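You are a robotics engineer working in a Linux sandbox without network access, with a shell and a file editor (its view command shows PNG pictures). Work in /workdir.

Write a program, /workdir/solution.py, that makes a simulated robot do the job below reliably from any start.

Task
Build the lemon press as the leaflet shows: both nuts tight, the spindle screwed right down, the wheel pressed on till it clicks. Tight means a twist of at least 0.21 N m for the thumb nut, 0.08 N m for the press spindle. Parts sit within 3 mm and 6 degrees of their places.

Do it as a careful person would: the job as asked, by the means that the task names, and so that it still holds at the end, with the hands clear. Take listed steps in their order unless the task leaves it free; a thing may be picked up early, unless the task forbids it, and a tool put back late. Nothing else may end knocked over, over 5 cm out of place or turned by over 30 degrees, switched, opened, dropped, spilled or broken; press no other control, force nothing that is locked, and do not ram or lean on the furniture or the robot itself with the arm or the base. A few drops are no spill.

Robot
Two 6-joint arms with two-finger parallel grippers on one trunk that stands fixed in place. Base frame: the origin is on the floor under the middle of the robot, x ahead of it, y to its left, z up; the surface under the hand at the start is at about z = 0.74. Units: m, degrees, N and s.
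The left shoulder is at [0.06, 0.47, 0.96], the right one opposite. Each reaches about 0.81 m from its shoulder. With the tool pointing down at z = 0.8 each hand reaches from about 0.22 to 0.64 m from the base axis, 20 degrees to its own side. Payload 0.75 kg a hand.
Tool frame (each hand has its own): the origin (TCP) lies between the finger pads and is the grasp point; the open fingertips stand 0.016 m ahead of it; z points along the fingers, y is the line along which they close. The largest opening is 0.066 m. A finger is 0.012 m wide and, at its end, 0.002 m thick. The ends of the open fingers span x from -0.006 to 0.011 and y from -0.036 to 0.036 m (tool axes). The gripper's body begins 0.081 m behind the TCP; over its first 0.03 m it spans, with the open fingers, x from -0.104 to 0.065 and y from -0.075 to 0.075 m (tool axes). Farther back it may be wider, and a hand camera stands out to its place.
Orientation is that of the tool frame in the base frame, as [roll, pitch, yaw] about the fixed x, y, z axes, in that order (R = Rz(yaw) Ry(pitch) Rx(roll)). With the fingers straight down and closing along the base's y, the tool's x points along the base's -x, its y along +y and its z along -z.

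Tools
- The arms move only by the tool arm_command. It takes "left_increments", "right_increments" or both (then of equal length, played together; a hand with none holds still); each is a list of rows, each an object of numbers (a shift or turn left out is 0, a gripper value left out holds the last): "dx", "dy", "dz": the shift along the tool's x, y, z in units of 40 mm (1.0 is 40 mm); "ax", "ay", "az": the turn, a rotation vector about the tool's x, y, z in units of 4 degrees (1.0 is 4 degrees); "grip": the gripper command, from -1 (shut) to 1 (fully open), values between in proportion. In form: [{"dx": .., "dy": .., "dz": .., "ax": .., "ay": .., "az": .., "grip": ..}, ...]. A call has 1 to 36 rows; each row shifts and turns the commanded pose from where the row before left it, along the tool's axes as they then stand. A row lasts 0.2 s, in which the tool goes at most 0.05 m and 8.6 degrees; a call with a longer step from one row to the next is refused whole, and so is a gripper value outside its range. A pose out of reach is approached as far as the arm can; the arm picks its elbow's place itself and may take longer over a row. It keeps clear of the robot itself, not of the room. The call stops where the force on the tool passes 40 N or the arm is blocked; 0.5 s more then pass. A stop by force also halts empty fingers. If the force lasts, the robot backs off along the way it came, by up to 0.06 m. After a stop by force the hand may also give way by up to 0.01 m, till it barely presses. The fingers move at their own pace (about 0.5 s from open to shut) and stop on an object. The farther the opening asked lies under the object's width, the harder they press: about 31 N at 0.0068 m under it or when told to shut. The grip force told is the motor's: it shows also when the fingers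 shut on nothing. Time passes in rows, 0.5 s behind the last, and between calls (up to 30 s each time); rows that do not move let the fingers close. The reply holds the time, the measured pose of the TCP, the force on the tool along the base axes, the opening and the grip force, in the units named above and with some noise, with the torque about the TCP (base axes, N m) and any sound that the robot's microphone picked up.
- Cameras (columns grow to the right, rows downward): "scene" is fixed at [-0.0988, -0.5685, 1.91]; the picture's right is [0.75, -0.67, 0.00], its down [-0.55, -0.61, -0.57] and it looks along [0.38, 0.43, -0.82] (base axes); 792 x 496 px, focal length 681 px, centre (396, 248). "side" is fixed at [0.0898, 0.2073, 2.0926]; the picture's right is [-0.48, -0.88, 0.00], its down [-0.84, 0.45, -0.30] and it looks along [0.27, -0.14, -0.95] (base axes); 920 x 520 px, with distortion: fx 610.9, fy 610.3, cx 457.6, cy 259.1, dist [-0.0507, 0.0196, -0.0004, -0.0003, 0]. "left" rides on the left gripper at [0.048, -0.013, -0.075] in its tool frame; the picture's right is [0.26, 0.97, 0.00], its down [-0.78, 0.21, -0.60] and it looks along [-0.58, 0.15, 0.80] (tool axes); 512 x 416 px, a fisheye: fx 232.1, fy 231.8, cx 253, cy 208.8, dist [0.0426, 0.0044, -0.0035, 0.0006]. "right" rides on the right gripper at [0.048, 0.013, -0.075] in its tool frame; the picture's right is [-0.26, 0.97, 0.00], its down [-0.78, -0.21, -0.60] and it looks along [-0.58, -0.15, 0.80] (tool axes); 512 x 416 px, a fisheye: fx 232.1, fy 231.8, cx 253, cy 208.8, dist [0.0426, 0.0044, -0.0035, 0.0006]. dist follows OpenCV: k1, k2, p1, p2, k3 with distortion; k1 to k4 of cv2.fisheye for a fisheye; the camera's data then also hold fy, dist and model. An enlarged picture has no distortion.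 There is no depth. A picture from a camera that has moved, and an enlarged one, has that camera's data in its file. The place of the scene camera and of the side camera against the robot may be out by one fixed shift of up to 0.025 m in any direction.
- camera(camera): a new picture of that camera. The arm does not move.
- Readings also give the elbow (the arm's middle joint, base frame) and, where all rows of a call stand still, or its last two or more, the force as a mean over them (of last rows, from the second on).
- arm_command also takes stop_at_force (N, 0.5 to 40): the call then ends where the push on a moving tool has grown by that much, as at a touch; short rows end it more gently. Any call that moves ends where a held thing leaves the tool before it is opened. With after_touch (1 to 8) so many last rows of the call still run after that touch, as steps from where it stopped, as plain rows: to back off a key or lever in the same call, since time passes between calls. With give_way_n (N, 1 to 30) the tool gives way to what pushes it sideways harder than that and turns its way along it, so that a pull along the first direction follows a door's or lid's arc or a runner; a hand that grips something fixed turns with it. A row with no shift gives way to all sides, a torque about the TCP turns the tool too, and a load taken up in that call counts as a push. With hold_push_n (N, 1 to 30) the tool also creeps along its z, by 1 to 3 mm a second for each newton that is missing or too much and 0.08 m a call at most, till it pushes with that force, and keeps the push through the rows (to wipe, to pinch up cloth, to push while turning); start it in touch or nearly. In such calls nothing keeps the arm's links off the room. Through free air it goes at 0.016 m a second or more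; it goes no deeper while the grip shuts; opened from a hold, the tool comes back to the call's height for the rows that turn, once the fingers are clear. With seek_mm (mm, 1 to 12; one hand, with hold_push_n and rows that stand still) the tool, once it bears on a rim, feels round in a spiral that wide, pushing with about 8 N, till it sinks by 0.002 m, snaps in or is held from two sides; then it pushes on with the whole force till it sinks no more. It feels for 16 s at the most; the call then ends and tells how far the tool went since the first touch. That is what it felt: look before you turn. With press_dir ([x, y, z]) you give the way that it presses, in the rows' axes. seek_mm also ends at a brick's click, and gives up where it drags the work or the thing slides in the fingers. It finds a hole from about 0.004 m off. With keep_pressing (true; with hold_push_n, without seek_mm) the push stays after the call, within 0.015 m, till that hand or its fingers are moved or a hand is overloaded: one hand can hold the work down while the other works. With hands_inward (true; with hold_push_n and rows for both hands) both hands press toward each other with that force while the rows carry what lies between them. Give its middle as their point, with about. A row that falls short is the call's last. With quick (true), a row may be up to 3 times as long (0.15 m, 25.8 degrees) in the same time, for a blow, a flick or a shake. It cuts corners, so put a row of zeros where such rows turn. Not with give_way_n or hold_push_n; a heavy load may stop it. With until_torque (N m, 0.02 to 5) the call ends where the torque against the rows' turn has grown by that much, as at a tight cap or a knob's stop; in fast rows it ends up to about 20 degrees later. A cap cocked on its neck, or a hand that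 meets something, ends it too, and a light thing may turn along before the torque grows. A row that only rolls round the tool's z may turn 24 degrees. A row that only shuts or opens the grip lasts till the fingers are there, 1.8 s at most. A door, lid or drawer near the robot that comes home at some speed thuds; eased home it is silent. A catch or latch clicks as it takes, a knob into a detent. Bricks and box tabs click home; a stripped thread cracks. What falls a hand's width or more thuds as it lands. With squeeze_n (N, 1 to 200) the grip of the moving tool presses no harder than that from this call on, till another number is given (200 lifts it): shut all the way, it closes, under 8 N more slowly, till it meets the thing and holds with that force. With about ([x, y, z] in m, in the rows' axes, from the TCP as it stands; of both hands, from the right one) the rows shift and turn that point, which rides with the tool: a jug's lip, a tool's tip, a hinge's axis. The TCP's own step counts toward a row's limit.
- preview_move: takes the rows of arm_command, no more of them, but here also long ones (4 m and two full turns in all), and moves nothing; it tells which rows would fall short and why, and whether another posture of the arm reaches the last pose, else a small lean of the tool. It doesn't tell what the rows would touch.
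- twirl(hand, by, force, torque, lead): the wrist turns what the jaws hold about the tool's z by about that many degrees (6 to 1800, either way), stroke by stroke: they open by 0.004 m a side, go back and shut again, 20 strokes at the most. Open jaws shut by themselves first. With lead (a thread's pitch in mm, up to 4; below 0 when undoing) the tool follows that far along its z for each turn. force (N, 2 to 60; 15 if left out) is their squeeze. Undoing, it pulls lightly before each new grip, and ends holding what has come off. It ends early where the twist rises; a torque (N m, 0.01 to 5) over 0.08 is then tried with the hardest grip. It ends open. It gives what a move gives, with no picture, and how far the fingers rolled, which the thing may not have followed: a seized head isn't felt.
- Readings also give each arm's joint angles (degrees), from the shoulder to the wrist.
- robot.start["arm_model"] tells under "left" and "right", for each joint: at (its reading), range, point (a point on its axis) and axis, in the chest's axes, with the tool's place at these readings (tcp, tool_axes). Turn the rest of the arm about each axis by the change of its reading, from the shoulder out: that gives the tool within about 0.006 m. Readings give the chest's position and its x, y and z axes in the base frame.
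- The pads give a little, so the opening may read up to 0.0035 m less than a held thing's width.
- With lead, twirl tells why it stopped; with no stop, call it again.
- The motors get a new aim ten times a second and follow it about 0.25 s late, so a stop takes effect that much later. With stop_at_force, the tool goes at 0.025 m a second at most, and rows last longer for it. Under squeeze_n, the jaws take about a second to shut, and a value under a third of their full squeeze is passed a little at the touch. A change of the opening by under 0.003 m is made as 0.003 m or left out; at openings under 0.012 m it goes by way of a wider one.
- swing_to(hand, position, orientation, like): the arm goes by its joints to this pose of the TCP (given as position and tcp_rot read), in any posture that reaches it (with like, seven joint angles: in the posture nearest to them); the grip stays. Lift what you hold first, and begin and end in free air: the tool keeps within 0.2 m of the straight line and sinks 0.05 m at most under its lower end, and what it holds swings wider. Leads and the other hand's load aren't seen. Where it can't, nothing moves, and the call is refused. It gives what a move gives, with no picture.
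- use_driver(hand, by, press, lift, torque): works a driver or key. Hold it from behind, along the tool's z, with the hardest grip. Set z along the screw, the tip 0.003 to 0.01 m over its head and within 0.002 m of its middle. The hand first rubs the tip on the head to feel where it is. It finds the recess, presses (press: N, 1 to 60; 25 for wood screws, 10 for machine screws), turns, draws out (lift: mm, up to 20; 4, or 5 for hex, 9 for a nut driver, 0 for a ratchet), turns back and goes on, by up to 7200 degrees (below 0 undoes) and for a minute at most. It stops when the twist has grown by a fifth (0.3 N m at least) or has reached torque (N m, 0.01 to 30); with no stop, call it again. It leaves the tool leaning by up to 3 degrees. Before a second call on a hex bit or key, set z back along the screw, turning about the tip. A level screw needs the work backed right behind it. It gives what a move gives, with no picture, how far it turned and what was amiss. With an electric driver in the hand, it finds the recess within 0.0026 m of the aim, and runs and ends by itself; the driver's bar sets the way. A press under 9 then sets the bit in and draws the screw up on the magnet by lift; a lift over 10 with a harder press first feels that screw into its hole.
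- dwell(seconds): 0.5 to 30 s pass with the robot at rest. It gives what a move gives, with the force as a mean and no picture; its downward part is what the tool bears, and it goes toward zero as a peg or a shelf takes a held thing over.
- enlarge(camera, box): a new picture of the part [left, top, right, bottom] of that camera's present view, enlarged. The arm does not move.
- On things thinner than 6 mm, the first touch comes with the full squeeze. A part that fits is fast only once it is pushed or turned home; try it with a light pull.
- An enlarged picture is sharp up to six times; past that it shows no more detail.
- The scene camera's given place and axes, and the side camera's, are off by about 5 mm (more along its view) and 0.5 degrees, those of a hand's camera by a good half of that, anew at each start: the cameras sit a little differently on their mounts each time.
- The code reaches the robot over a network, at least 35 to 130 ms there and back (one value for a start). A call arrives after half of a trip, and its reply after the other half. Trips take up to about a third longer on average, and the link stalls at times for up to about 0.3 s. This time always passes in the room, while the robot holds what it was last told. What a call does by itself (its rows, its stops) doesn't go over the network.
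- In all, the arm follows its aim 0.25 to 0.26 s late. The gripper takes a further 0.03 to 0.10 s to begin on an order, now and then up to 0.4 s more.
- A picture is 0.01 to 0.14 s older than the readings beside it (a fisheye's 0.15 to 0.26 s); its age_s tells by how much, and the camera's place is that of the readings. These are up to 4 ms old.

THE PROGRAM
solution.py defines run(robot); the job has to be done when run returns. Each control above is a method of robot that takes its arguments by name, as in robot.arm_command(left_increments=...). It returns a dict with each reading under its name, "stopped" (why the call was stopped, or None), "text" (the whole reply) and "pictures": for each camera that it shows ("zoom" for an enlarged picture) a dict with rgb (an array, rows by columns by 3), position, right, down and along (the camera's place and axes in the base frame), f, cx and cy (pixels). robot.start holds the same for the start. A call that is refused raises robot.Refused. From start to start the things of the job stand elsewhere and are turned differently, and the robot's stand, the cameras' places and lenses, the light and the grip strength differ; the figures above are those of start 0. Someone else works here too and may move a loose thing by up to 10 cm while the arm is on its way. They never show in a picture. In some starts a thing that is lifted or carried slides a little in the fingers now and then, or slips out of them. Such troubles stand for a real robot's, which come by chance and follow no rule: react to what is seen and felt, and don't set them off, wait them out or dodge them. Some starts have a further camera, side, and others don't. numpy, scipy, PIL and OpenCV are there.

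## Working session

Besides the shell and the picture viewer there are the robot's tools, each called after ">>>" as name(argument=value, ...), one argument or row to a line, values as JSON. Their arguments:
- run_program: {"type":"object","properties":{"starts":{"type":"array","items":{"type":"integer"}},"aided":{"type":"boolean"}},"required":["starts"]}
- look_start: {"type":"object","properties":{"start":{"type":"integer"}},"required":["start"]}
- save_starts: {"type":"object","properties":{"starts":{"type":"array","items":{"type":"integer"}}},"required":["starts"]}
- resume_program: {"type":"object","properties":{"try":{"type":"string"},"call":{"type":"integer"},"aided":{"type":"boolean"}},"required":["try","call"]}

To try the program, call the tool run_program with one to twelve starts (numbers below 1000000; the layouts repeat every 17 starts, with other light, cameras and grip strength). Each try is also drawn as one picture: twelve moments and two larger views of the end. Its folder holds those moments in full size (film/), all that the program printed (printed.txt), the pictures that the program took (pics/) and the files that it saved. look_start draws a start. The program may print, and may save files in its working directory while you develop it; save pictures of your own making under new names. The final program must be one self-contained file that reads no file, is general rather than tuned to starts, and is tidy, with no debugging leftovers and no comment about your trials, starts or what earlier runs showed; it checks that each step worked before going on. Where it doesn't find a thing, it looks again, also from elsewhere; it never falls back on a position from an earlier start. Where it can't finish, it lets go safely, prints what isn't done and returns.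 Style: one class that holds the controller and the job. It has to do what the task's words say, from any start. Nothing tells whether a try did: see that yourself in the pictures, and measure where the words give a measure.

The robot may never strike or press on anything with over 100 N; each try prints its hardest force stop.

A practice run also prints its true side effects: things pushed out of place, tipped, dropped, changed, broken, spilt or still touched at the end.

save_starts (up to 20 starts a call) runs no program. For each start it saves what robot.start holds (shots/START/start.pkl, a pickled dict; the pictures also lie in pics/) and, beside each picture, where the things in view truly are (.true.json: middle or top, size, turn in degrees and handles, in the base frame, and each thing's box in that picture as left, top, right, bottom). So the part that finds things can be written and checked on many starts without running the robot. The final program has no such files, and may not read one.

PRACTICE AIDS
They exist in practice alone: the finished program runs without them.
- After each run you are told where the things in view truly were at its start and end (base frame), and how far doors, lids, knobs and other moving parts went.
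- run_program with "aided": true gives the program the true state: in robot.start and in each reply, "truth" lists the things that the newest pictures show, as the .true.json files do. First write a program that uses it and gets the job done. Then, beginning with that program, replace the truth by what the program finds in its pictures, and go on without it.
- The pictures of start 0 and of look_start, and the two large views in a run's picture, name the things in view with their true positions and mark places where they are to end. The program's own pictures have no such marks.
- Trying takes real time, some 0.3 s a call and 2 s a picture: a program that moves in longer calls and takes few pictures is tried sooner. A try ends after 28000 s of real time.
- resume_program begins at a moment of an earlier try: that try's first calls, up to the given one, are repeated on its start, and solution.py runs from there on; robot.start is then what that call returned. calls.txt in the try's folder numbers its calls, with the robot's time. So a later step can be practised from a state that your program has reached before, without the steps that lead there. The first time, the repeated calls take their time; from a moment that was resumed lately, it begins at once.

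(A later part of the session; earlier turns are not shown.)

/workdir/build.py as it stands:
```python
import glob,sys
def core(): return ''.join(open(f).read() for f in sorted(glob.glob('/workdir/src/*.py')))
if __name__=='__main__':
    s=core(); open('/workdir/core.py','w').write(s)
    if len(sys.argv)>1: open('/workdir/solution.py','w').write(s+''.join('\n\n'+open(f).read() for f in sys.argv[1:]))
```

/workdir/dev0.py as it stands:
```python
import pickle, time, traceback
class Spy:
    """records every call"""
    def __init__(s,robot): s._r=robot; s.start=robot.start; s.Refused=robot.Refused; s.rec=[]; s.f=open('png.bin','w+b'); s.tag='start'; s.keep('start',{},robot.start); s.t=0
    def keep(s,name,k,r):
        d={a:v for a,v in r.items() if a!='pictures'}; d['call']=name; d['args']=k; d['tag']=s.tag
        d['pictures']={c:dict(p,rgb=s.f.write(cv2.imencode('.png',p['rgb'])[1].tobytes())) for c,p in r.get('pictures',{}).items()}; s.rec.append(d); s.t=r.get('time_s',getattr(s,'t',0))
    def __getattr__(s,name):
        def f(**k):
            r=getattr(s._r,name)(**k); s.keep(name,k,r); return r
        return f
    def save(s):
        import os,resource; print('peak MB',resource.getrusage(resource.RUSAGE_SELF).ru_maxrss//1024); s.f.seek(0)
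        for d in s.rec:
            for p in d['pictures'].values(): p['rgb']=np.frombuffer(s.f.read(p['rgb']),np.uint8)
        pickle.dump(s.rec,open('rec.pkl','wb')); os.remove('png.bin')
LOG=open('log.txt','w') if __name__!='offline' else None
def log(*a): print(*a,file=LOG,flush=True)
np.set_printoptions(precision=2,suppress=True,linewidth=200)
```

>>> resume_program(
  try="024_start98",
  call=509,
)

```text
start 98: the program ran to its end; ended at 936 s after 89 calls; force stops 0; side effects: none; picture: runs/028_start98/film.png
truly, at the start (base frame, m): press base middle [0.454, 0.119, 0.808], turned -88.0 degrees; juice pan middle [0.368, -0.1, 0.75], turned -96.0 degrees; stave middle [0.305, 0.417, 0.777], turned -85.0 degrees; stave middle [0.308, 0.383, 0.777], turned -85.0 degrees; stave middle [0.311, 0.349, 0.777], turned -85.0 degrees; stave middle [0.315, 0.315, 0.777], turned -85.0 degrees; stave middle [0.318, 0.281, 0.777], turned -85.0 degrees; stave middle [0.357, 0.421, 0.777], turned -85.0 degrees; stave middle [0.36, 0.388, 0.777], turned -85.0 degrees; stave middle [0.363, 0.354, 0.777], turned -85.0 degrees; stave middle [0.366, 0.32, 0.777], turned -85.0 degrees; stave middle [0.37, 0.286, 0.777], turned -85.0 degrees; spacer tube middle [0.609, -0.101, 0.792], turned -89.0 degrees; spacer tube middle [0.61, -0.156, 0.792], turned -89.0 degrees; hoop middle [0.501, 0.319, 0.747], turned -100.0 degrees; press ram middle [0.534, 0.443, 0.774], turned -85.0 degrees
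truly, at the end (base frame, m): press base middle [0.328, 0.016, 0.808], turned -93.0 degrees; juice pan middle [0.316, 0.017, 0.762], turned -93.0 degrees; stave middle [0.36, -0.01, 0.788], turned -129.0 degrees; stave middle [0.339, -0.022, 0.788], turned -165.0 degrees; stave middle [0.314, -0.021, 0.788], turned -21.0 degrees; stave middle [0.295, -0.006, 0.788], turned -57.0 degrees; stave middle [0.289, 0.018, 0.788], turned -93.0 degrees; stave middle [0.298, 0.041, 0.788], turned -129.0 degrees; stave middle [0.318, 0.054, 0.788], turned -166.0 degrees; stave middle [0.343, 0.053, 0.788], turned -21.0 degrees; stave middle [0.362, 0.038, 0.788], turned -57.0 degrees; stave middle [0.369, 0.014, 0.788], turned -93.0 degrees; spacer tube middle [0.332, 0.109, 0.798], turned -48.0 degrees; spacer tube middle [0.324, -0.077, 0.798], turned 173.0 degrees; hoop middle [0.329, 0.015, 0.815], turned -144.0 degrees; press ram middle [0.329, 0.015, 0.802], turned -148.0 degrees
solution.py:2343: UserWarning: Gimbal lock detected. Setting third angle to zero since it is not possible to uniquely determine all angles.
  if not head and not(quiet and r is None): log(' '*DEPTH[0]+f'[{len(s.robot.rec)-1}]',name,*[brief(x) for x in a if isinstance(x,Record) and hasattr(x,'kind')],'->',brief(r) if not isinstance(r,dict) else '',extra(s,a,pre) if extra else '',f'cpu{dt:.1f}' if dt>.6 else '')
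DONE
peak MB 162
real 351 robot 935.6
```

```bash
cd /workdir && cut -c1-170 runs/028_start98/log.txt | head -90
```

```text
===== fit_tubes 0 t 0 real 0 cpu 2
[0 t0]> search tube
 [0 t0]> look_round [ 533.8 -159.7  770. ]
  [2] travel R -> None miss [-0.4  0.1  0.5] n2 
  [4] travel R -> None miss [ 0.4 -0.2 -0.3] n1 
  [6] travel R -> None miss [-0.  -0.1 -0.4] n1 
 [7] confirm tube -> True [ 0.1 -0.1 -0.3  0.1  0.1  0. ] [0.95, [0.99, 0.88, 0.12]] 
 [7] confirm tube -> True [-0.1 -0.1  0.6  0.  -0.1 -0. ] [0.93, [1.0, 0.89, 0.09]] 
 [7] confirm tube -> True [0.2 0.4 0.4 0.  0.1 0. ] [0.84, [0.96, 0.87, 0.08]] 
[7 t739]> set_aside tube .
 [7 t739]> nudge tube
  [8] travel R -> None miss [-1.  -0.  -0.3] n1 
  [8] settle R -> None miss [-1.  -0.  -0.3] n0 
 TROUBLE set_aside the tube lies out of the hands' reach
[9 t758]> search tube
 [9 t758]> look_round [ 533.8 -159.5  770. ]
  [10] travel R -> None miss [ 0.1  0.  -2.1] n1 
  [12] travel R -> None miss [0.7 0.9 0.3] n1 
  [14] travel R -> None miss [ 0.3 -0.5  0.5] n1 
 [15] confirm tube -> True [-0.2  0.   0.4 -0.1 -0.  -0. ] [0.8, [0.9, 0.79, 0.12]] 
 [15] confirm tube -> True [ 0.4 -0.8 -5.3 -0.1  0.4  0. ] [0.85, [1.0, 0.91, 0.1]] 
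 [15] confirm tube -> True [  1.2  -4.8 -12.5   0.8   0.3   0.1] [0.5, 0.73, [0.98, 0.87, 0.1]] 
[15 t773]> set_aside tube .
 [15 t773]> nudge tube
  [16] travel R -> None miss [-0.   0.1 -0.6] n1 
  [16] settle R -> None miss [-0.   0.1 -0.6] n0 
 TROUBLE set_aside the tube lies out of the hands' reach
[17 t790]> search tube
 [17 t790]> look_round [ 537.9 -172.9  770. ]
  [18] travel R -> None miss [-0.4  1.1 -0.1] n1 
  [20] travel R -> None miss [-0.1 -0.  -0. ] n1 
  [22] travel R -> None miss [ 0.5 -0.6  1. ] n1 
 [23] confirm tube -> False [0. 0. 0. 0. 0. 0.] [0.42, 0.0] 
 [23] confirm tube -> True [-0.2 -1.8 -2.1  0.2  0.1 -0.1] [0.68, [1.0, 0.67, 0.22], 0.5] 
 [23] confirm tube -> False [0. 0. 0. 0. 0. 0.] [0.0, 0.51] 
 [23] confirm stand -> True [ 0.5 -0.4  0.  -0.1 -0.   0.3] [0.92, [0.79, 0.87, 0.81]] 
 [23] confirm stand -> True [ 0.2 -1.1  0.2 -0.1 -0.   0.2] [0.84, [0.86, 0.86, 0.86]] 
 [23] confirm stand -> True [-0.  -0.3 -0.  -0.   0.   0.2] [0.88, [0.93, 0.93, 0.8]] 
 [23] confirm tube -> False [0. 0. 0. 0. 0. 0.] [0.0, 0.0] 
 [23] confirm tube -> False [0. 0. 0. 0. 0. 0.] [0.0, 0.0] 
 [23] confirm tube -> False [0. 0. 0. 0. 0. 0.] [0.0, 0.0] 
 [23] find tube -> 0.00 [    0.     0. -5000.     0.     0.     0.] cpu4.0
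 [23] find_anyhow tube -> True [ 543.9 -237.1  749.    78.7   90.     0. ] cpu10.4
[23 t802]> set_aside tube .
 [23 t802]> nudge tube
  [24] travel R -> None miss [-0.2  1.   0.9] n1 
  [26] settle R -> None miss [ 0.4 -0.5 -0.8] n2 
 TROUBLE set_aside the tube lies out of the hands' reach
[27 t832]> search tube
 [27 t832]> look_round [ 553. -192.  770.]
  [28] travel R -> None miss [-0.4  1.   0.7] n1 
  [30] travel R -> None miss [-0.6  0.2  1.4] n1 
  [32] travel R -> None miss [-0.7  0.2  2.2] n1 
 [33] confirm tube -> False [0. 0. 0. 0. 0. 0.] [0.0, 0.51] 
 [33] confirm tube -> False [0. 0. 0. 0. 0. 0.] [0.0, 0.0] 
 [33] confirm tube -> False [0. 0. 0. 0. 0. 0.] [0.0, 0.43] 
 [33] confirm stand -> True [ 0.2 -0.  -0.1 -0.  -0.   0.1] [0.85, [0.81, 0.86, 0.76]] 
 [33] confirm stand -> True [-0.1 -0.7  0.3 -0.   0.   0. ] [0.84, [0.96, 0.91, 0.82]] 
 [33] confirm stand -> True [-0.2 -0.1  0.1  0.   0.   0. ] [0.94, [0.91, 0.92, 0.78]] 
 [33] confirm tube -> False [0. 0. 0. 0. 0. 0.] [0.0, 0.0] 
 [33] confirm tube -> False [0. 0. 0. 0. 0. 0.] [0.43, 0.44] 
 [33] confirm tube -> False [0. 0. 0. 0. 0. 0.] [0.0, 0.4] 
 [33] find tube -> 1.69 [ 553.9 -256.6  749.    82.8   90.     0. ] cpu2.3
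 [33] find_anyhow tube -> True [ 553.9 -256.6  749.    82.8   90.     0. ] cpu2.3
[33] plan tube -> <right cost 5.10 tilt 35/55 carry>  cpu2.6
[33 t844]> pick R tube .
 [33 t844]> close_in R tube .
  [34] travel R -> None miss [-0.4  0.6  0.9] n1 
  [35] confirm tube -> True [ 0.  -0.2  0.  -0.2  0.  -0. ] [0.86, [0.97, 0.82, 0.76]] 
  [37] confirm tube -> True [-0.   0.1  0.  -0.2  0.  -0. ] [0.91, [0.96, 0.76, 0.74]] 
  [37] settle R -> None miss [-1.  -0.9  2.5] n0 
  [39] settle R -> None miss [0.7 0.6 0.9] n1 
  [40] set_grip R ->  open 16.8 f 30.1 
 [42] confirm tube -> True [-0.2  0.4 -0.6 -0.6  0.1 -0. ] [0.91, [0.91, 0.75, 0.21]] 
[42] plan tube -> <right cost 3.28 tilt 33/56 carry>  
[43] travel R -> None miss [ 0.2  1.4 -0. ] n1 cpu2.2
[44] confirm tube -> True [-0.2  0.  -0.4  0.1  0.1  0. ] [0.95, [0.92, 0.68, 0.2]] 
[44] confirm base -> False [0. 0. 0. 0. 0. 0.] [0.71, [0.96, 0.32, 0.45], 0.77, [0.97, 0.3, 0.44]] 
[44] confirm pan -> False [0. 0. 0. 0. 0. 0.] [0.73, [1.0, 0.19, 0.06]] 
[45] confirm tube -> True [ 0.  -0.1 -0.2  0.2  0.2  0. ] [0.93, [0.92, 0.67, 0.21]] 
[45 t870]> search base
 [45 t870]> look_round [326.2   8.9 770. ]
  [46] travel R -> None miss [-1.4  0.5  2.8] n1 
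  [48] travel L -> None miss [0.7 0.4 1.1] n2 
  [50] travel L -> None miss [ 0.9  0.9 -0.4] n1 
  [52] travel L -> None miss [ 0.5 -1.3 -0.6] n1 
 [53] confirm base -> True [ 0.5 -0.4  0.6  0.  -0.  -0.1] [0.8, [0.96, 0.71, 0.71]] 
 [53] confirm base -> True [ 0.4  0.2  0.4  0.1 -0.  -0. ] [0.89, [0.88, 0.72, 0.62]] 
 [53] confirm base -> True [ 0.3 -0.2  0.  -0.  -0.   0.1] [0.94, [0.9, 0.83, 0.6]] 
[53] plan tube -> <right cost 3.10 tilt 0/56 carry>  
```

```bash
cd /workdir && export OMP_NUM_THREADS=1 && python3 build.py && cat m2.sh && time bash m2.sh lay/{0,1,2,3,4,5,6,7,8,10,12,14,15,16}.pkl 2>&1 | tail -30
```

```text
export OMP_NUM_THREADS=1 OPENBLAS_NUM_THREADS=1; python3 build.py; A=("$@"); h=$(( (${#A[@]}+1)/2 ))
(python3 mock.py "${A[@]:0:$h}" > v/o1.txt 2>&1 & sleep 1; python3 mock.py "${A[@]:$h}" > v/o2.txt 2>&1; wait); cat v/o1.txt v/o2.txt
0.pkl t556 looks162 cpu53 nutL0>0t nutR0>0t panR15>15 BASE(368,32,-90;front 278) sssssssssshoopL0>0 ramL0>0 tubeR35>35 tubeR15>15 beamR15>15 nutL0>0 nutR0>0 spindleR1 spindleL45>0 wheelR15>15
1.pkl t621 looks174 cpu64 nutL0>0t nutR15>15t panR0>0 BASE(340,16,-90;front 246) sssssssssshoopL0>0 ramL0>0 tubeR30>30 tubeR15>15 beamR15>15 nutL0>0 nutR0>0 spindleR32>19t spindleR1 spindleL45>0 wheelR15>15
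2.pkl t556 looks162 cpu44 nutL0>0t nutR0>0t panR15>15 BASE(332,56,-90;front 238) sssssssssshoopL0>0 ramL15>15 tubeR35>35 tubeR15>15 beamR15>15 nutL0>0 nutR0>0 spindleR1 spindleL45>0 wheelR15>15
3.pkl t556 looks162 cpu56 nutL0>0t nutR0>0t panR0>0 BASE(324,8,-90;front 230) sssssssssshoopL0>0 ramL0>0 tubeR30>30 tubeR30>30 beamR0>0 nutL0>0 nutR0>0 spindleR15 spindleL45>0 wheelR0>0
4.pkl t610 looks174 cpu63 nutL0>0t nutR0>0t panR0>0t panR15>15 BASE(376,36,-90;front 286) sssssssssshoopL0>0 ramL0>0 tubeR35>35 tubeR30>30 beamR15>15 nutL0>0 nutR0>0 spindleR1 spindleL45>0 wheelR15>15
5.pkl t550 looks162 cpu55 nutL0>0t nutR0>0t panR15>15 BASE(340,28,-90;front 246) sssssssssshoopL0>0 ramL0>0 tubeR35>35 tubeR30>30 beamR15>15 nutL0>0 nutR0>0 spindleR3 spindleL45>0 wheelR15>15
6.pkl t561 looks162 cpu39 nutL0>0t nutR0>0t panR0>0 BASE(352,-12,-90;front 286) staveL15>15 staveL15>15 sssssstaveL15>15 staveL30>30 staveL15>15 hoopL0>0 ramL15>15 tubeR30>30 tubeR15>15 beamR0>0 nutL0>0 nutR0>0 spindleR1 spindleL45>0 wheelR0>0
7.pkl t561 looks162 cpu61 nutL0>0t nutR0>0t panR0>0 BASE(376,36,-90;front 286) sssssssssshoopL0>0 ramL15>15 tubeR35>35 tubeR30>30 beamR15>15 nutL0>0 nutR0>0 spindleR1 spindleL45>0 wheelR15>15
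8.pkl t622 looks174 cpu68 nutL0>0t nutR15>15t panL0>0 BASE(324,8,-90;front 230) sssssssssshoopL0>0 ramL0>0 tubeR30>30 tubeR30>30 beamR0>0 nutL0>0 nutR0>0 spindleR6>16t spindleR15 spindleL45>0 wheelR15>15
10.pkl t588 looks168 cpu49 nutL15>15t nutR0>0t panR0>0 BASE(324,8,-90;front 230) sssssssssshoopL0>0 ramL15>15 tubeR30>30 tubeR0>0 beamR0>0 nutL0>0 nutR0>0 spindleR18>9t spindleR15 spindleL45>0 wheelR15>15
12.pkl t556 looks162 cpu60 nutL0>0t nutR0>0t panR15>15 BASE(332,12,-90;front 238) sssssssssshoopL0>0 ramL0>0 tubeR35>35 tubeR30>30 beamR0>0 nutL0>0 nutR0>0 spindleR1 spindleL45>0 wheelR15>15
14.pkl t580 looks168 cpu68 nutL0>0t nutR0>0t panR15>15 BASE(332,36,-90;front 238) sssssssssshoopL0>0 ramL15>15 tubeR30>30 tubeR15>15 beamR15>15 nutL0>0 nutR0>0 spindleR39>33t spindleR1 spindleL45>0 wheelR15>15
15.pkl t559 looks162 cpu41 nutL0>0t nutR0>0t panR0>0 BASE(328,-8,-90;front 238) sssssssssstaveL15>15 hoopL0>0 ramL0>0 tubeR35>35 tubeR30>30 beamR0>0 nutL0>0 nutR0>0 spindleR1 spindleL45>0 wheelR0>0
16.pkl t623 looks174 cpu40 nutL0>0t nutR0>0t panR0>0 BASE(332,12,-90;front 238) sssssssssshoopL0>0 ramL0>0 tubeR30>30 tubeR15>15 beamR0>0 nutL0>0 nutR0>0 spindleR37>21t spindleR1 spindleL45>0 wheelR15>15
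real	6m31.746s
user	12m33.756s
sys	0m1.061s
```

```bash
cd /workdir && export OMP_NUM_THREADS=1 && cp -r src src_028 && cat cfg.py && python3 build.py dev0.py dev1.py cfg.py; df -h /workdir | tail -1; du -sh runs
```

```text
RESUME=None
STEPS='survey fit_pan fit_staves fit_hoop fit_ram fit_tubes fit_beam fit_nuts fit_spindle fit_wheel stand_down'.split()
/dev/vda        252G   19G   63G  23% /
16G	runs
```

>>> run_program(
  starts=[109,110,111,112,113,114,115,116,117,118],
)

```text
start 109: the program ran to its end; ended at 1034 s after 617 calls; force stops 0; side effects: none; picture: runs/029_start109/film.png
truly, at the start (base frame, m): press base middle [0.5, 0.007, 0.808], turned -97.0 degrees; juice pan middle [0.376, -0.239, 0.75], turned 91.0 degrees; stave middle [0.375, 0.343, 0.777], turned -88.0 degrees; stave middle [0.377, 0.309, 0.777], turned -88.0 degrees; stave middle [0.378, 0.276, 0.777], turned -88.0 degrees; stave middle [0.379, 0.242, 0.777], turned -88.0 degrees; stave middle [0.381, 0.208, 0.777], turned -88.0 degrees; stave middle [0.427, 0.345, 0.777], turned -88.0 degrees; stave middle [0.429, 0.311, 0.777], turned -88.0 degrees; stave middle [0.43, 0.278, 0.777], turned -88.0 degrees; stave middle [0.431, 0.244, 0.777], turned -88.0 degrees; stave middle [0.432, 0.21, 0.777], turned -88.0 degrees; spacer tube middle [0.71, -0.204, 0.792], turned -104.0 degrees; spacer tube middle [0.697, -0.257, 0.792], turned -104.0 degrees; hoop middle [0.551, 0.238, 0.747], turned -83.0 degrees; press ram middle [0.622, 0.36, 0.774], turned -75.0 degrees
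truly, at the end (base frame, m): press base middle [0.374, 0.037, 0.808], turned -87.0 degrees; juice pan middle [0.36, 0.036, 0.762], turned -87.0 degrees; stave middle [0.407, 0.014, 0.788], turned -124.0 degrees; stave middle [0.387, -0.001, 0.788], turned 21.0 degrees; stave middle [0.363, -0.002, 0.788], turned -16.0 degrees; stave middle [0.343, 0.012, 0.788], turned -52.0 degrees; stave middle [0.334, 0.035, 0.788], turned -88.0 degrees; stave middle [0.359, 0.074, 0.788], turned -160.0 degrees; stave middle [0.384, 0.075, 0.788], turned -16.0 degrees; stave middle [0.405, 0.062, 0.788], turned -51.0 degrees; stave middle [0.414, 0.038, 0.788], turned -87.0 degrees; spacer tube middle [0.37, 0.13, 0.798], turned -72.0 degrees; spacer tube middle [0.378, -0.056, 0.798], turned -107.0 degrees; hoop middle [0.374, 0.037, 0.815], turned -114.0 degrees; press ram middle [0.375, 0.038, 0.802], turned -120.0 degrees; cross beam middle [0.35, 0.039, 0.846], turned -102.0 degrees
EXC fit_beam Missing('the beam cannot be found')
peak MB 271
real 2568 robot 1034.2

start 110: the program ran to its end; ended at 1481 s after 949 calls; force stops 0; side effects: none; picture: runs/029_start110/film.png
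truly, at the start (base frame, m): press base middle [0.461, 0.17, 0.808], turned -105.0 degrees; juice pan middle [0.347, -0.054, 0.75], turned 91.0 degrees; stave middle [0.295, 0.481, 0.777], turned -79.0 degrees; stave middle [0.302, 0.447, 0.777], turned -79.0 degrees; stave middle [0.308, 0.414, 0.777], turned -79.0 degrees; stave middle [0.315, 0.38, 0.777], turned -79.0 degrees; stave middle [0.321, 0.347, 0.777], turned -79.0 degrees; stave middle [0.346, 0.491, 0.777], turned -79.0 degrees; stave middle [0.353, 0.457, 0.777], turned -79.0 degrees; stave middle [0.359, 0.424, 0.777], turned -79.0 degrees; stave middle [0.366, 0.39, 0.777], turned -79.0 degrees; stave middle [0.372, 0.357, 0.777], turned -79.0 degrees; spacer tube middle [0.601, -0.063, 0.792], turned -87.0 degrees; spacer tube middle [0.605, -0.118, 0.792], turned -87.0 degrees; hoop middle [0.491, 0.394, 0.747], turned -77.0 degrees; press ram middle [0.573, 0.517, 0.774], turned -55.0 degrees
truly, at the end (base frame, m): press base middle [0.329, 0.019, 0.808], turned -92.0 degrees; juice pan middle [0.316, 0.019, 0.762], turned -92.0 degrees; stave middle [0.362, -0.006, 0.788], turned -128.0 degrees; stave middle [0.34, -0.02, 0.788], turned -164.0 degrees; stave middle [0.316, -0.019, 0.788], turned -21.0 degrees; stave middle [0.297, -0.004, 0.788], turned -56.0 degrees; stave middle [0.289, 0.019, 0.788], turned -92.0 degrees; stave middle [0.298, 0.043, 0.788], turned -128.0 degrees; stave middle [0.318, 0.057, 0.788], turned -163.0 degrees; stave middle [0.343, 0.056, 0.788], turned -19.0 degrees; stave middle [0.363, 0.041, 0.788], turned -56.0 degrees; stave middle [0.37, 0.018, 0.788], turned -92.0 degrees; spacer tube middle [0.331, 0.112, 0.798], turned -62.0 degrees; spacer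 tube middle [0.326, -0.074, 0.798], turned -91.0 degrees; hoop middle [0.329, 0.018, 0.815], turned -123.0 degrees; press ram middle [0.33, 0.017, 0.802], turned -120.0 degrees
DONE
peak MB 274
real 3796 robot 1480.7

start 111: the program ran to its end; ended at 1517 s after 953 calls; force stops 0; side effects: none; picture: runs/029_start111/film.png
truly, at the start (base frame, m): press base middle [0.45, 0.054, 0.808], turned -88.0 degrees; juice pan middle [0.365, -0.183, 0.75], turned -89.0 degrees; stave middle [0.317, 0.382, 0.777], turned -95.0 degrees; stave middle [0.314, 0.349, 0.777], turned -95.0 degrees; stave middle [0.31, 0.315, 0.777], turned -95.0 degrees; stave middle [0.307, 0.281, 0.777], turned -95.0 degrees; stave middle [0.304, 0.247, 0.777], turned -95.0 degrees; stave middle [0.368, 0.378, 0.777], turned -95.0 degrees; stave middle [0.365, 0.344, 0.777], turned -95.0 degrees; stave middle [0.362, 0.31, 0.777], turned -95.0 degrees; stave middle [0.359, 0.276, 0.777], turned -95.0 degrees; stave middle [0.356, 0.242, 0.777], turned -95.0 degrees; spacer tube middle [0.631, -0.181, 0.792], turned -70.0 degrees; spacer tube middle [0.65, -0.233, 0.792], turned -70.0 degrees; hoop middle [0.502, 0.294, 0.747], turned 75.0 degrees; press ram middle [0.544, 0.431, 0.774], turned -117.0 degrees
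truly, at the end (base frame, m): press base middle [0.331, 0.031, 0.808], turned -91.0 degrees; juice pan middle [0.318, 0.031, 0.762], turned -91.0 degrees; stave middle [0.363, 0.006, 0.788], turned -127.0 degrees; stave middle [0.342, -0.008, 0.788], turned -163.0 degrees; stave middle [0.318, -0.007, 0.788], turned -19.0 degrees; stave middle [0.298, 0.008, 0.788], turned -55.0 degrees; stave middle [0.291, 0.032, 0.788], turned -91.0 degrees; stave middle [0.299, 0.055, 0.788], turned -128.0 degrees; stave middle [0.319, 0.069, 0.788], turned -164.0 degrees; stave middle [0.344, 0.069, 0.788], turned -20.0 degrees; stave middle [0.364, 0.054, 0.788], turned -55.0 degrees; stave middle [0.371, 0.03, 0.788], turned -92.0 degrees; spacer tube middle [0.333, 0.125, 0.798], turned -31.0 degrees; spacer tube middle [0.33, -0.062, 0.798], turned -46.0 degrees; hoop middle [0.331, 0.031, 0.815], turned 44.0 degrees; press ram middle [0.332, 0.031, 0.802], turned -177.0 degrees
DONE
peak MB 282
real 3938 robot 1517.0

start 112: the program ran to its end; ended at 1485 s after 920 calls; force stops 0; side effects: none; picture: runs/029_start112/film.png
truly, at the start (base frame, m): press base middle [0.469, -0.024, 0.808], turned -85.0 degrees; juice pan middle [0.363, -0.296, 0.75], turned -9.0 degrees; stave middle [0.302, 0.31, 0.777], turned -88.0 degrees; stave middle [0.303, 0.276, 0.777], turned -88.0 degrees; stave middle [0.304, 0.242, 0.777], turned -88.0 degrees; stave middle [0.305, 0.208, 0.777], turned -88.0 degrees; stave middle [0.307, 0.174, 0.777], turned -88.0 degrees; stave middle [0.354, 0.312, 0.777], turned -88.0 degrees; stave middle [0.355, 0.278, 0.777], turned -88.0 degrees; stave middle [0.356, 0.244, 0.777], turned -88.0 degrees; stave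 middle [0.357, 0.21, 0.777], turned -88.0 degrees; stave middle [0.359, 0.176, 0.777], turned -88.0 degrees; spacer tube middle [0.595, -0.249, 0.792], turned -90.0 degrees; spacer tube middle [0.594, -0.304, 0.792], turned -90.0 degrees; hoop middle [0.5, 0.178, 0.747], turned -103.0 degrees; press ram middle [0.671, 0.284, 0.774], turned 153.0 degrees
truly, at the end (base frame, m): press base middle [0.331, 0.006, 0.808], turned -89.0 degrees; juice pan middle [0.318, 0.006, 0.762], turned -90.0 degrees; stave middle [0.364, -0.018, 0.788], turned -126.0 degrees; stave middle [0.343, -0.033, 0.788], turned 18.0 degrees; stave middle [0.319, -0.032, 0.788], turned -17.0 degrees; stave middle [0.299, -0.018, 0.788], turned -53.0 degrees; stave middle [0.291, 0.005, 0.788], turned -90.0 degrees; stave middle [0.298, 0.029, 0.788], turned -126.0 degrees; stave middle [0.318, 0.044, 0.788], turned 18.0 degrees; stave middle [0.343, 0.043, 0.788], turned -18.0 degrees; stave middle [0.363, 0.029, 0.788], turned -54.0 degrees; stave middle [0.371, 0.006, 0.788], turned -90.0 degrees; spacer tube middle [0.33, 0.099, 0.798], turned -29.0 degrees; spacer tube middle [0.332, -0.087, 0.798], turned -49.0 degrees; hoop middle [0.331, 0.005, 0.815], turned -133.0 degrees; press ram middle [0.331, 0.005, 0.802], turned 110.0 degrees
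DONE
peak MB 271
real 3708 robot 1485.2

start 113: the program ran to its end; ended at 1452 s after 919 calls; force stops 0; side effects: none; picture: runs/029_start113/film.png
truly, at the start (base frame, m): press base middle [0.497, 0.09, 0.808], turned -90.0 degrees; juice pan middle [0.428, -0.115, 0.75], turned -89.0 degrees; stave middle [0.412, 0.43, 0.777], turned -89.0 degrees; stave middle [0.412, 0.396, 0.777], turned -89.0 degrees; stave middle [0.413, 0.362, 0.777], turned -89.0 degrees; stave middle [0.413, 0.328, 0.777], turned -89.0 degrees; stave middle [0.414, 0.294, 0.777], turned -89.0 degrees; stave middle [0.464, 0.431, 0.777], turned -89.0 degrees; stave middle [0.464, 0.397, 0.777], turned -89.0 degrees; stave middle [0.465, 0.363, 0.777], turned -89.0 degrees; stave middle [0.465, 0.329, 0.777], turned -89.0 degrees; stave middle [0.466, 0.295, 0.777], turned -89.0 degrees; spacer tube middle [0.625, -0.129, 0.792], turned -91.0 degrees; spacer tube middle [0.623, -0.184, 0.792], turned -91.0 degrees; hoop middle [0.556, 0.317, 0.747], turned -89.0 degrees; press ram middle [0.561, 0.481, 0.774], turned 103.0 degrees
truly, at the end (base frame, m): press base middle [0.371, 0.049, 0.808], turned -92.0 degrees; juice pan middle [0.357, 0.05, 0.762], turned -92.0 degrees; stave middle [0.402, 0.025, 0.788], turned -128.0 degrees; stave middle [0.382, 0.011, 0.788], turned -164.0 degrees; stave middle [0.357, 0.012, 0.788], turned -20.0 degrees; stave middle [0.337, 0.027, 0.788], turned -56.0 degrees; stave middle [0.33, 0.051, 0.788], turned -91.0 degrees; stave middle [0.339, 0.074, 0.788], turned -128.0 degrees; stave middle [0.359, 0.088, 0.788], turned -164.0 degrees; stave middle [0.384, 0.087, 0.788], turned -20.0 degrees; stave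 middle [0.403, 0.071, 0.788], turned -56.0 degrees; stave middle [0.411, 0.048, 0.788], turned -92.0 degrees; spacer tube middle [0.373, 0.142, 0.798], turned -47.0 degrees; spacer tube middle [0.369, -0.044, 0.798], turned -62.0 degrees; hoop middle [0.37, 0.049, 0.815], turned -122.0 degrees; press ram middle [0.371, 0.049, 0.802], turned 56.0 degrees
DONE
peak MB 268
real 3600 robot 1452.3

start 114: the program ran to its end; ended at 1388 s after 893 calls; force stops 0; side effects: none; picture: runs/029_start114/film.png
truly, at the start (base frame, m): press base middle [0.471, 0.071, 0.808], turned -100.0 degrees; juice pan middle [0.367, -0.226, 0.75], turned -104.0 degrees; stave middle [0.337, 0.378, 0.777], turned -90.0 degrees; stave middle [0.337, 0.344, 0.777], turned -90.0 degrees; stave middle [0.337, 0.31, 0.777], turned -90.0 degrees; stave middle [0.337, 0.276, 0.777], turned -90.0 degrees; stave middle [0.337, 0.242, 0.777], turned -90.0 degrees; stave middle [0.389, 0.378, 0.777], turned -90.0 degrees; stave middle [0.389, 0.344, 0.777], turned -90.0 degrees; stave middle [0.389, 0.31, 0.777], turned -90.0 degrees; stave middle [0.389, 0.276, 0.777], turned -90.0 degrees; stave middle [0.389, 0.242, 0.777], turned -90.0 degrees; spacer tube middle [0.678, -0.172, 0.792], turned -115.0 degrees; spacer tube middle [0.655, -0.222, 0.792], turned -115.0 degrees; hoop middle [0.506, 0.287, 0.747], turned 96.0 degrees; press ram middle [0.435, 0.451, 0.774], turned 93.0 degrees
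truly, at the end (base frame, m): press base middle [0.333, 0.012, 0.808], turned -91.0 degrees; juice pan middle [0.319, 0.013, 0.762], turned -91.0 degrees; stave middle [0.365, -0.012, 0.788], turned -127.0 degrees; stave middle [0.344, -0.026, 0.788], turned -163.0 degrees; stave middle [0.319, -0.026, 0.788], turned -19.0 degrees; stave middle [0.3, -0.011, 0.788], turned -55.0 degrees; stave middle [0.293, 0.013, 0.788], turned -91.0 degrees; stave middle [0.301, 0.037, 0.788], turned -127.0 degrees; stave middle [0.32, 0.05, 0.788], turned -163.0 degrees; stave middle [0.345, 0.05, 0.788], turned -19.0 degrees; stave middle [0.365, 0.035, 0.788], turned -55.0 degrees; stave middle [0.373, 0.011, 0.788], turned -91.0 degrees; spacer tube middle [0.335, 0.105, 0.798], turned -77.0 degrees; spacer tube middle [0.332, -0.081, 0.798], turned -61.0 degrees; hoop middle [0.333, 0.012, 0.815], turned 68.0 degrees; press ram middle [0.334, 0.011, 0.802], turned 33.0 degrees
DONE
peak MB 261
real 3501 robot 1388.2

start 115: the program ran to its end; ended at 1480 s after 953 calls; force stops 0; side effects: none; picture: runs/029_start115/film.png
truly, at the start (base frame, m): press base middle [0.454, 0.119, 0.808], turned -88.0 degrees; juice pan middle [0.368, -0.1, 0.75], turned -96.0 degrees; stave middle [0.305, 0.417, 0.777], turned -85.0 degrees; stave middle [0.308, 0.383, 0.777], turned -85.0 degrees; stave middle [0.311, 0.349, 0.777], turned -85.0 degrees; stave middle [0.314, 0.315, 0.777], turned -85.0 degrees; stave middle [0.318, 0.281, 0.777], turned -85.0 degrees; stave middle [0.357, 0.422, 0.777], turned -85.0 degrees; stave middle [0.36, 0.388, 0.777], turned -85.0 degrees; stave middle [0.363, 0.354, 0.777], turned -85.0 degrees; stave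 middle [0.366, 0.32, 0.777], turned -85.0 degrees; stave middle [0.369, 0.286, 0.777], turned -85.0 degrees; spacer tube middle [0.609, -0.101, 0.792], turned -89.0 degrees; spacer tube middle [0.61, -0.156, 0.792], turned -89.0 degrees; hoop middle [0.501, 0.319, 0.747], turned -100.0 degrees; press ram middle [0.533, 0.443, 0.774], turned -85.0 degrees
truly, at the end (base frame, m): press base middle [0.325, 0.016, 0.808], turned -92.0 degrees; juice pan middle [0.312, 0.016, 0.762], turned -92.0 degrees; stave middle [0.356, -0.01, 0.788], turned -128.0 degrees; stave middle [0.336, -0.024, 0.788], turned -163.0 degrees; stave middle [0.312, -0.023, 0.788], turned -20.0 degrees; stave middle [0.292, -0.007, 0.788], turned -56.0 degrees; stave middle [0.285, 0.016, 0.788], turned -92.0 degrees; stave middle [0.294, 0.04, 0.788], turned -128.0 degrees; stave middle [0.314, 0.053, 0.788], turned -164.0 degrees; stave middle [0.339, 0.053, 0.788], turned -21.0 degrees; stave middle [0.359, 0.037, 0.788], turned -56.0 degrees; stave middle [0.365, 0.013, 0.788], turned -92.0 degrees; spacer tube middle [0.327, 0.109, 0.798], turned -47.0 degrees; spacer tube middle [0.322, -0.077, 0.798], turned -62.0 degrees; hoop middle [0.324, 0.016, 0.815], turned -145.0 degrees; press ram middle [0.325, 0.014, 0.802], turned -146.0 degrees
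DONE
peak MB 286
real 3765 robot 1480.2

start 116: the program ran to its end; ended at 1441 s after 919 calls; force stops 0; side effects: none; picture: runs/029_start116/film.png
truly, at the start (base frame, m): press base middle [0.468, 0.051, 0.808], turned -84.0 degrees; juice pan middle [0.363, -0.174, 0.75], turned -90.0 degrees; stave middle [0.323, 0.414, 0.777], turned -100.0 degrees; stave middle [0.317, 0.38, 0.777], turned -100.0 degrees; stave middle [0.311, 0.347, 0.777], turned -100.0 degrees; stave middle [0.306, 0.313, 0.777], turned -100.0 degrees; stave middle [0.3, 0.28, 0.777], turned -100.0 degrees; stave middle [0.374, 0.405, 0.777], turned -100.0 degrees; stave middle [0.369, 0.371, 0.777], turned -100.0 degrees; stave middle [0.363, 0.338, 0.777], turned -100.0 degrees; stave middle [0.357, 0.304, 0.777], turned -100.0 degrees; stave middle [0.351, 0.271, 0.777], turned -100.0 degrees; spacer tube middle [0.599, -0.201, 0.792], turned -85.0 degrees; spacer tube middle [0.604, -0.256, 0.792], turned -85.0 degrees; hoop middle [0.473, 0.296, 0.747], turned -167.0 degrees; press ram middle [0.651, 0.397, 0.774], turned 5.0 degrees
truly, at the end (base frame, m): press base middle [0.331, 0.04, 0.808], turned -90.0 degrees; juice pan middle [0.319, 0.04, 0.762], turned -90.0 degrees; stave middle [0.364, 0.016, 0.788], turned -126.0 degrees; stave middle [0.345, 0.002, 0.788], turned -162.0 degrees; stave middle [0.319, 0.002, 0.788], turned -18.0 degrees; stave middle [0.299, 0.017, 0.788], turned -54.0 degrees; stave middle [0.292, 0.04, 0.788], turned -90.0 degrees; stave middle [0.299, 0.064, 0.788], turned -127.0 degrees; stave middle [0.32, 0.078, 0.788], turned -162.0 degrees; stave middle [0.345, 0.078, 0.788], turned -18.0 degrees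; stave middle [0.365, 0.063, 0.788], turned -54.0 degrees; stave middle [0.372, 0.04, 0.788], turned -91.0 degrees; spacer tube middle [0.332, 0.133, 0.798], turned -45.0 degrees; spacer tube middle [0.331, -0.053, 0.798], turned -45.0 degrees; hoop middle [0.332, 0.04, 0.815], turned 164.0 degrees; press ram middle [0.332, 0.038, 0.802], turned -38.0 degrees
DONE
peak MB 280
real 3644 robot 1441.3

start 117: the program ran to its end; ended at 1568 s after 996 calls; force stops 0; side effects: none; picture: runs/029_start117/film.png
truly, at the start (base frame, m): press base middle [0.431, -0.02, 0.808], turned -84.0 degrees; juice pan middle [0.369, -0.267, 0.75], turned -96.0 degrees; stave middle [0.333, 0.301, 0.777], turned -105.0 degrees; stave middle [0.324, 0.269, 0.777], turned -105.0 degrees; stave middle [0.315, 0.236, 0.777], turned -105.0 degrees; stave middle [0.306, 0.203, 0.777], turned -105.0 degrees; stave middle [0.297, 0.17, 0.777], turned -105.0 degrees; stave middle [0.383, 0.288, 0.777], turned -105.0 degrees; stave middle [0.374, 0.255, 0.777], turned -105.0 degrees; stave middle [0.365, 0.222, 0.777], turned -105.0 degrees; stave middle [0.356, 0.189, 0.777], turned -105.0 degrees; stave middle [0.347, 0.157, 0.777], turned -105.0 degrees; spacer tube middle [0.69, -0.241, 0.792], turned -76.0 degrees; spacer tube middle [0.704, -0.295, 0.792], turned -76.0 degrees; hoop middle [0.482, 0.205, 0.747], turned -93.0 degrees; press ram middle [0.525, 0.327, 0.774], turned -170.0 degrees
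truly, at the end (base frame, m): press base middle [0.331, -0.008, 0.808], turned -89.0 degrees; juice pan middle [0.318, -0.008, 0.762], turned -89.0 degrees; stave middle [0.364, -0.031, 0.788], turned -125.0 degrees; stave middle [0.344, -0.046, 0.788], turned -161.0 degrees; stave middle [0.319, -0.046, 0.788], turned -17.0 degrees; stave middle [0.299, -0.032, 0.788], turned -54.0 degrees; stave middle [0.291, -0.008, 0.788], turned -90.0 degrees; stave middle [0.298, 0.015, 0.788], turned -126.0 degrees; stave middle [0.318, 0.03, 0.788], turned -162.0 degrees; stave middle [0.343, 0.03, 0.788], turned -17.0 degrees; stave middle [0.363, 0.016, 0.788], turned -53.0 degrees; stave middle [0.371, -0.007, 0.788], turned -89.0 degrees; spacer tube middle [0.331, 0.085, 0.798], turned -45.0 degrees; spacer tube middle [0.333, -0.101, 0.798], turned -67.0 degrees; hoop middle [0.331, -0.009, 0.815], turned -125.0 degrees; press ram middle [0.333, -0.008, 0.802], turned 145.0 degrees
DONE
peak MB 274
real 4071 robot 1568.0

start 118: the program ran to its end; ended at 1569 s after 945 calls; force stops 0; side effects: none; picture: runs/029_start118/film.png
truly, at the start (base frame, m): press base middle [0.46, 0.122, 0.808], turned 100.0 degrees; juice pan middle [0.373, -0.131, 0.75], turned 141.0 degrees; stave middle [0.29, 0.435, 0.777], turned -78.0 degrees; stave middle [0.297, 0.402, 0.777], turned -78.0 degrees; stave middle [0.304, 0.369, 0.777], turned -78.0 degrees; stave middle [0.311, 0.335, 0.777], turned -78.0 degrees; stave middle [0.318, 0.302, 0.777], turned -78.0 degrees; stave middle [0.341, 0.446, 0.777], turned -78.0 degrees; stave middle [0.348, 0.413, 0.777], turned -78.0 degrees; stave middle [0.355, 0.379, 0.777], turned -78.0 degrees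; stave middle [0.362, 0.346, 0.777], turned -78.0 degrees; stave middle [0.369, 0.313, 0.777], turned -78.0 degrees; spacer tube middle [0.596, -0.113, 0.792], turned -87.0 degrees; spacer tube middle [0.599, -0.167, 0.792], turned -87.0 degrees; hoop middle [0.487, 0.374, 0.747], turned -93.0 degrees; press ram middle [0.558, 0.493, 0.774], turned -107.0 degrees
truly, at the end (base frame, m): press base middle [0.33, 0.013, 0.808], turned 88.0 degrees; juice pan middle [0.317, 0.014, 0.762], turned -93.0 degrees; stave middle [0.361, -0.012, 0.788], turned -129.0 degrees; stave middle [0.34, -0.026, 0.788], turned -165.0 degrees; stave middle [0.316, -0.024, 0.788], turned -21.0 degrees; stave middle [0.297, -0.009, 0.788], turned -57.0 degrees; stave middle [0.29, 0.015, 0.788], turned -93.0 degrees; stave middle [0.299, 0.038, 0.788], turned -129.0 degrees; stave middle [0.319, 0.052, 0.788], turned -165.0 degrees; stave middle [0.344, 0.05, 0.788], turned -22.0 degrees; stave middle [0.364, 0.035, 0.788], turned -57.0 degrees; stave middle [0.37, 0.011, 0.788], turned -93.0 degrees; spacer tube middle [0.334, 0.106, 0.798], turned -62.0 degrees; spacer tube middle [0.326, -0.08, 0.798], turned -63.0 degrees; hoop middle [0.331, 0.013, 0.815], turned -139.0 degrees; press ram middle [0.331, 0.013, 0.802], turned -169.0 degrees
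DONE
peak MB 281
real 3918 robot 1568.8
```

```bash
cd /workdir; for d in runs/029_*; do awk -v d=$(basename $d) '/> pick [LR]/{k=$5} /TROUBLE/{print d,k,$0}' $d/log.txt | cut -c1-150 | uniq -c; done; awk '/===== fit_beam/{f=1} f' runs/029_start109/log.txt | cut -c1-190 | head -70
```

```text
      1 029_start109 tube  TROUBLE pick the arm was stopped: stopped in row 8 (right hand): the held thing left the tool; the commanded pose is now the measur
      1 029_start109 beam  TROUBLE put_in the beam sticks on its way in
      1 029_start109 beam TROUBLE travel the arm was stopped: stopped in row 5 (right hand): the held thing left the tool; the commanded pose is now the measu
      1 029_start109 beam  TROUBLE search the beam cannot be found
      1 029_start111 stave   TROUBLE check_seat the stave is not seated
      1 029_start112 tube  TROUBLE pick the arm was stopped: stopped in row 8 (right hand): the held thing left the tool; the commanded pose is now the measur
      3 029_start116 nut  TROUBLE set_aside the spindle lies out of the hands' reach
      1 029_start117 nut     TROUBLE close_in the nut is not where it was
      1 029_start117 nut   TROUBLE travel the arm was stopped: stopped in row 4 (right hand): the held thing left the tool; the commanded pose is now the meas
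      1 029_start117 beam TROUBLE travel the arm was stopped: stopped in row 8 (right hand): the held thing left the tool; the commanded pose is now the measu
===== fit_beam 517 t 819.9 real 2134 cpu 243
[517] plan beam -> <right cost 0.64 tilt 15/15 carry>  
[517 t820]> pick R beam .
 [517 t820]> close_in R beam .
  [519] travel R -> None miss [-0.4  0.4  1.2] n2 
  [520] confirm beam -> True [0.1 0.7 0.1 0.  0.  0.1] [0.99, [0.82, 0.92, 0.55]] 
  [522] confirm beam -> True [-0.3 -0.1  0.3  0.1  0.  -0. ] [0.99, [0.8, 0.91, 0.45]] 
  [522] settle R -> None miss [-1.   1.4  0.6] n0 
  [527] settle R -> None miss [-0.3 -0.1 -0.5] n4 
  [528] set_grip R ->  open 29.6 f 33.1 
 [530] confirm beam -> True [ 0.1  0.1 -0.2  0.  -0.2 -0.2] [1.0, [0.7, 0.89, 0.3]] 
[530] plan beam -> <right cost 0.40 tilt 14/14 carry>  
[531] travel R -> None miss [-0.6  0.1 -3.1] n1 cpu2.0
[532] confirm beam -> True [ 0.2 -0.  -0.1 -0.2 -0.1  0. ] [0.99, [0.55, 0.87, 0.18]] 
[532] confirm base -> True [-2.2 -1.9  0.  -0.   0.  -0.2] [0.78, [0.0, 0.27, 0.0], 0.97, [0.46, 0.5, 0.12]] 
[532] confirm pan -> False [0. 0. 0. 0. 0. 0.] [0.44] 
[532] confirm tube -> False [0. 0. 0. 0. 0. 0.] [0.0] 
[532] confirm tube -> False [0. 0. 0. 0. 0. 0.] [0.0] 
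[533] travel R -> None miss [-2.7 -0.3 -5.2] n1 
[533 t849]> put_in R . [  0.    0.  103.8 180.    0.    0. ]
 [533 t849]> line_up R . [  0.    0.  103.8 180.    0.    0. ] (0,0)
  [535] confirm beam -> True [ 0.1 -0.  -0.1  0.  -0.1  0. ] [0.99, [0.57, 0.86, 0.16]] 
  [535] confirm base -> True [ 0.4 -0.  -1.6 -0.1 -0.2  0. ] [0.8, [0.48, 0.47, 0.15]] 
  [535] confirm pan -> True [ 1.3  0.2  0.3 -0.  -0.   0. ] [0.61, [0.56, 0.7, 0.0]] 
  [535] confirm tube -> False [0. 0. 0. 0. 0. 0.] [0.0] 
  [535] confirm tube -> False [0. 0. 0. 0. 0. 0.] [0.0] 
  [539] settle R -> None miss [ 0.3 -0.7 -2.5] n4 
 [540] lower R -> 0.38 miss [0.3 0.3 0.4] n1 
 [541] confirm beam -> True [ 0.3 -0.   0.4 -0.   0.  -0.1] [0.82, [0.55, 0.84, 0.15]] 
 [543] lower R -> 25.54 miss [ 0.7  0.4 25.5] n2 
 TROUBLE put_in the beam sticks on its way in
[545] confirm beam -> True [  0.8  -0.  -10.3  -0.2   6.2   0.1] [0.65, [0.56, 0.66, 0.12], 0.71, 0.97, [0.6, 0.86, 0.24]] cpu1.1
[545] plan beam -> <right cost 0.30 tilt 13/20 carry>  
TROUBLE travel the arm was stopped: stopped in row 5 (right hand): the held thing left the tool; the commanded pose is now the measured one
[547 t866]> search beam
 [547 t866]> look_round [374.5  -7.8 770. ]
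  [549] travel R -> None miss [ 0.2  0.1 -3.6] n2 
  [551] travel R -> None miss [-1.1 -0.2 -0.7] n1 
  [553] travel R -> None miss [0.6 1.7 4.1] n1 
 [554] confirm base -> True [ 4.9 -1.6 -0.4  0.  -0.4  1.6] [0.64, [0.97, 0.59, 0.6], 0.72] cpu0.7
 [554] confirm base -> True [ 2.4 -0.6 -0.  -0.  -0.2  0.4] [0.64, [0.97, 0.72, 0.52], 0.74] 
 [554] confirm base -> True [ 1.9 -1.   0.  -0.1 -0.2  0.5] [0.7, [0.96, 0.74, 0.59], 0.71] 
 [554] confirm beam -> False [0. 0. 0. 0. 0. 0.] [0.4, 0.0] 
 [554] confirm beam -> False [0. 0. 0. 0. 0. 0.] [0.0, 0.0] 
 [554] confirm beam -> False [0. 0. 0. 0. 0. 0.] [0.0, 0.56, [0.8, 0.23, 0.04]] 
 [554] find beam -> 0.00 [    0.     0. -5000.     0.     0.     0.] cpu1.2
 [554] find_anyhow beam -> False [    0.     0. -5000.     0.     0.     0.] cpu4.4
 [555] travel R -> None miss [-1.6 -0.5  0.8] n1 
 [557] travel L -> None miss [-1.  -0.3  2.7] n2 
 [559] travel L -> None miss [-0.2 -0.5  1.8] n1 
 [561] travel L -> None miss [0.2 0.9 0. ] n1 
 [563] travel L -> None miss [0.7 0.1 0.5] n1 
 [565] travel L -> None miss [0.3 0.4 1.5] n1 
 [567] travel L -> None miss [ 1.3 -0.9  1.1] n1 
 [569] travel L -> None miss [-1.1  0.  -0.2] n1 
 [571] travel L -> None miss [-0.3  0.1  1.3] n1 
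 [572] travel R -> None miss [ 1.  -0.4  2.5] n1 
 [574] travel R -> None miss [ 0.4 -1.4  1.9] n1 
 [576] travel R -> None miss [ 0.3 -0.  -1.5] n1 
 [578] travel R -> None miss [-0.5 -0.2  0.6] n1 
 [580] travel R -> None miss [-0.6 -0.1 -0. ] n1 
 [582] travel R -> None miss [-0.3 -1.3  0.9] n1 
 [584] travel R -> None miss [-0.4  1.   0.8] n1 
 [585] find beam -> 0.00 [    0.     0. -5000.     0.     0.     0.] cpu8.9
 [585] find_anyhow beam -> True [ 351.3   35.5  835.1 -102.1    5.8    4. ] cpu27.6
 [585 t940]> look_round [350.4  34.7 770. ]
  [586] travel R -> None miss [0.2 0.8 0.5] n1 
  [587] travel L -> None miss [2.7 2.8 0. ] n1 
  [589] travel L -> None miss [ 1.  -0.1  0.3] n1 
  [591] travel L -> None miss [-0.2  0.2 -0.9] n1 
```

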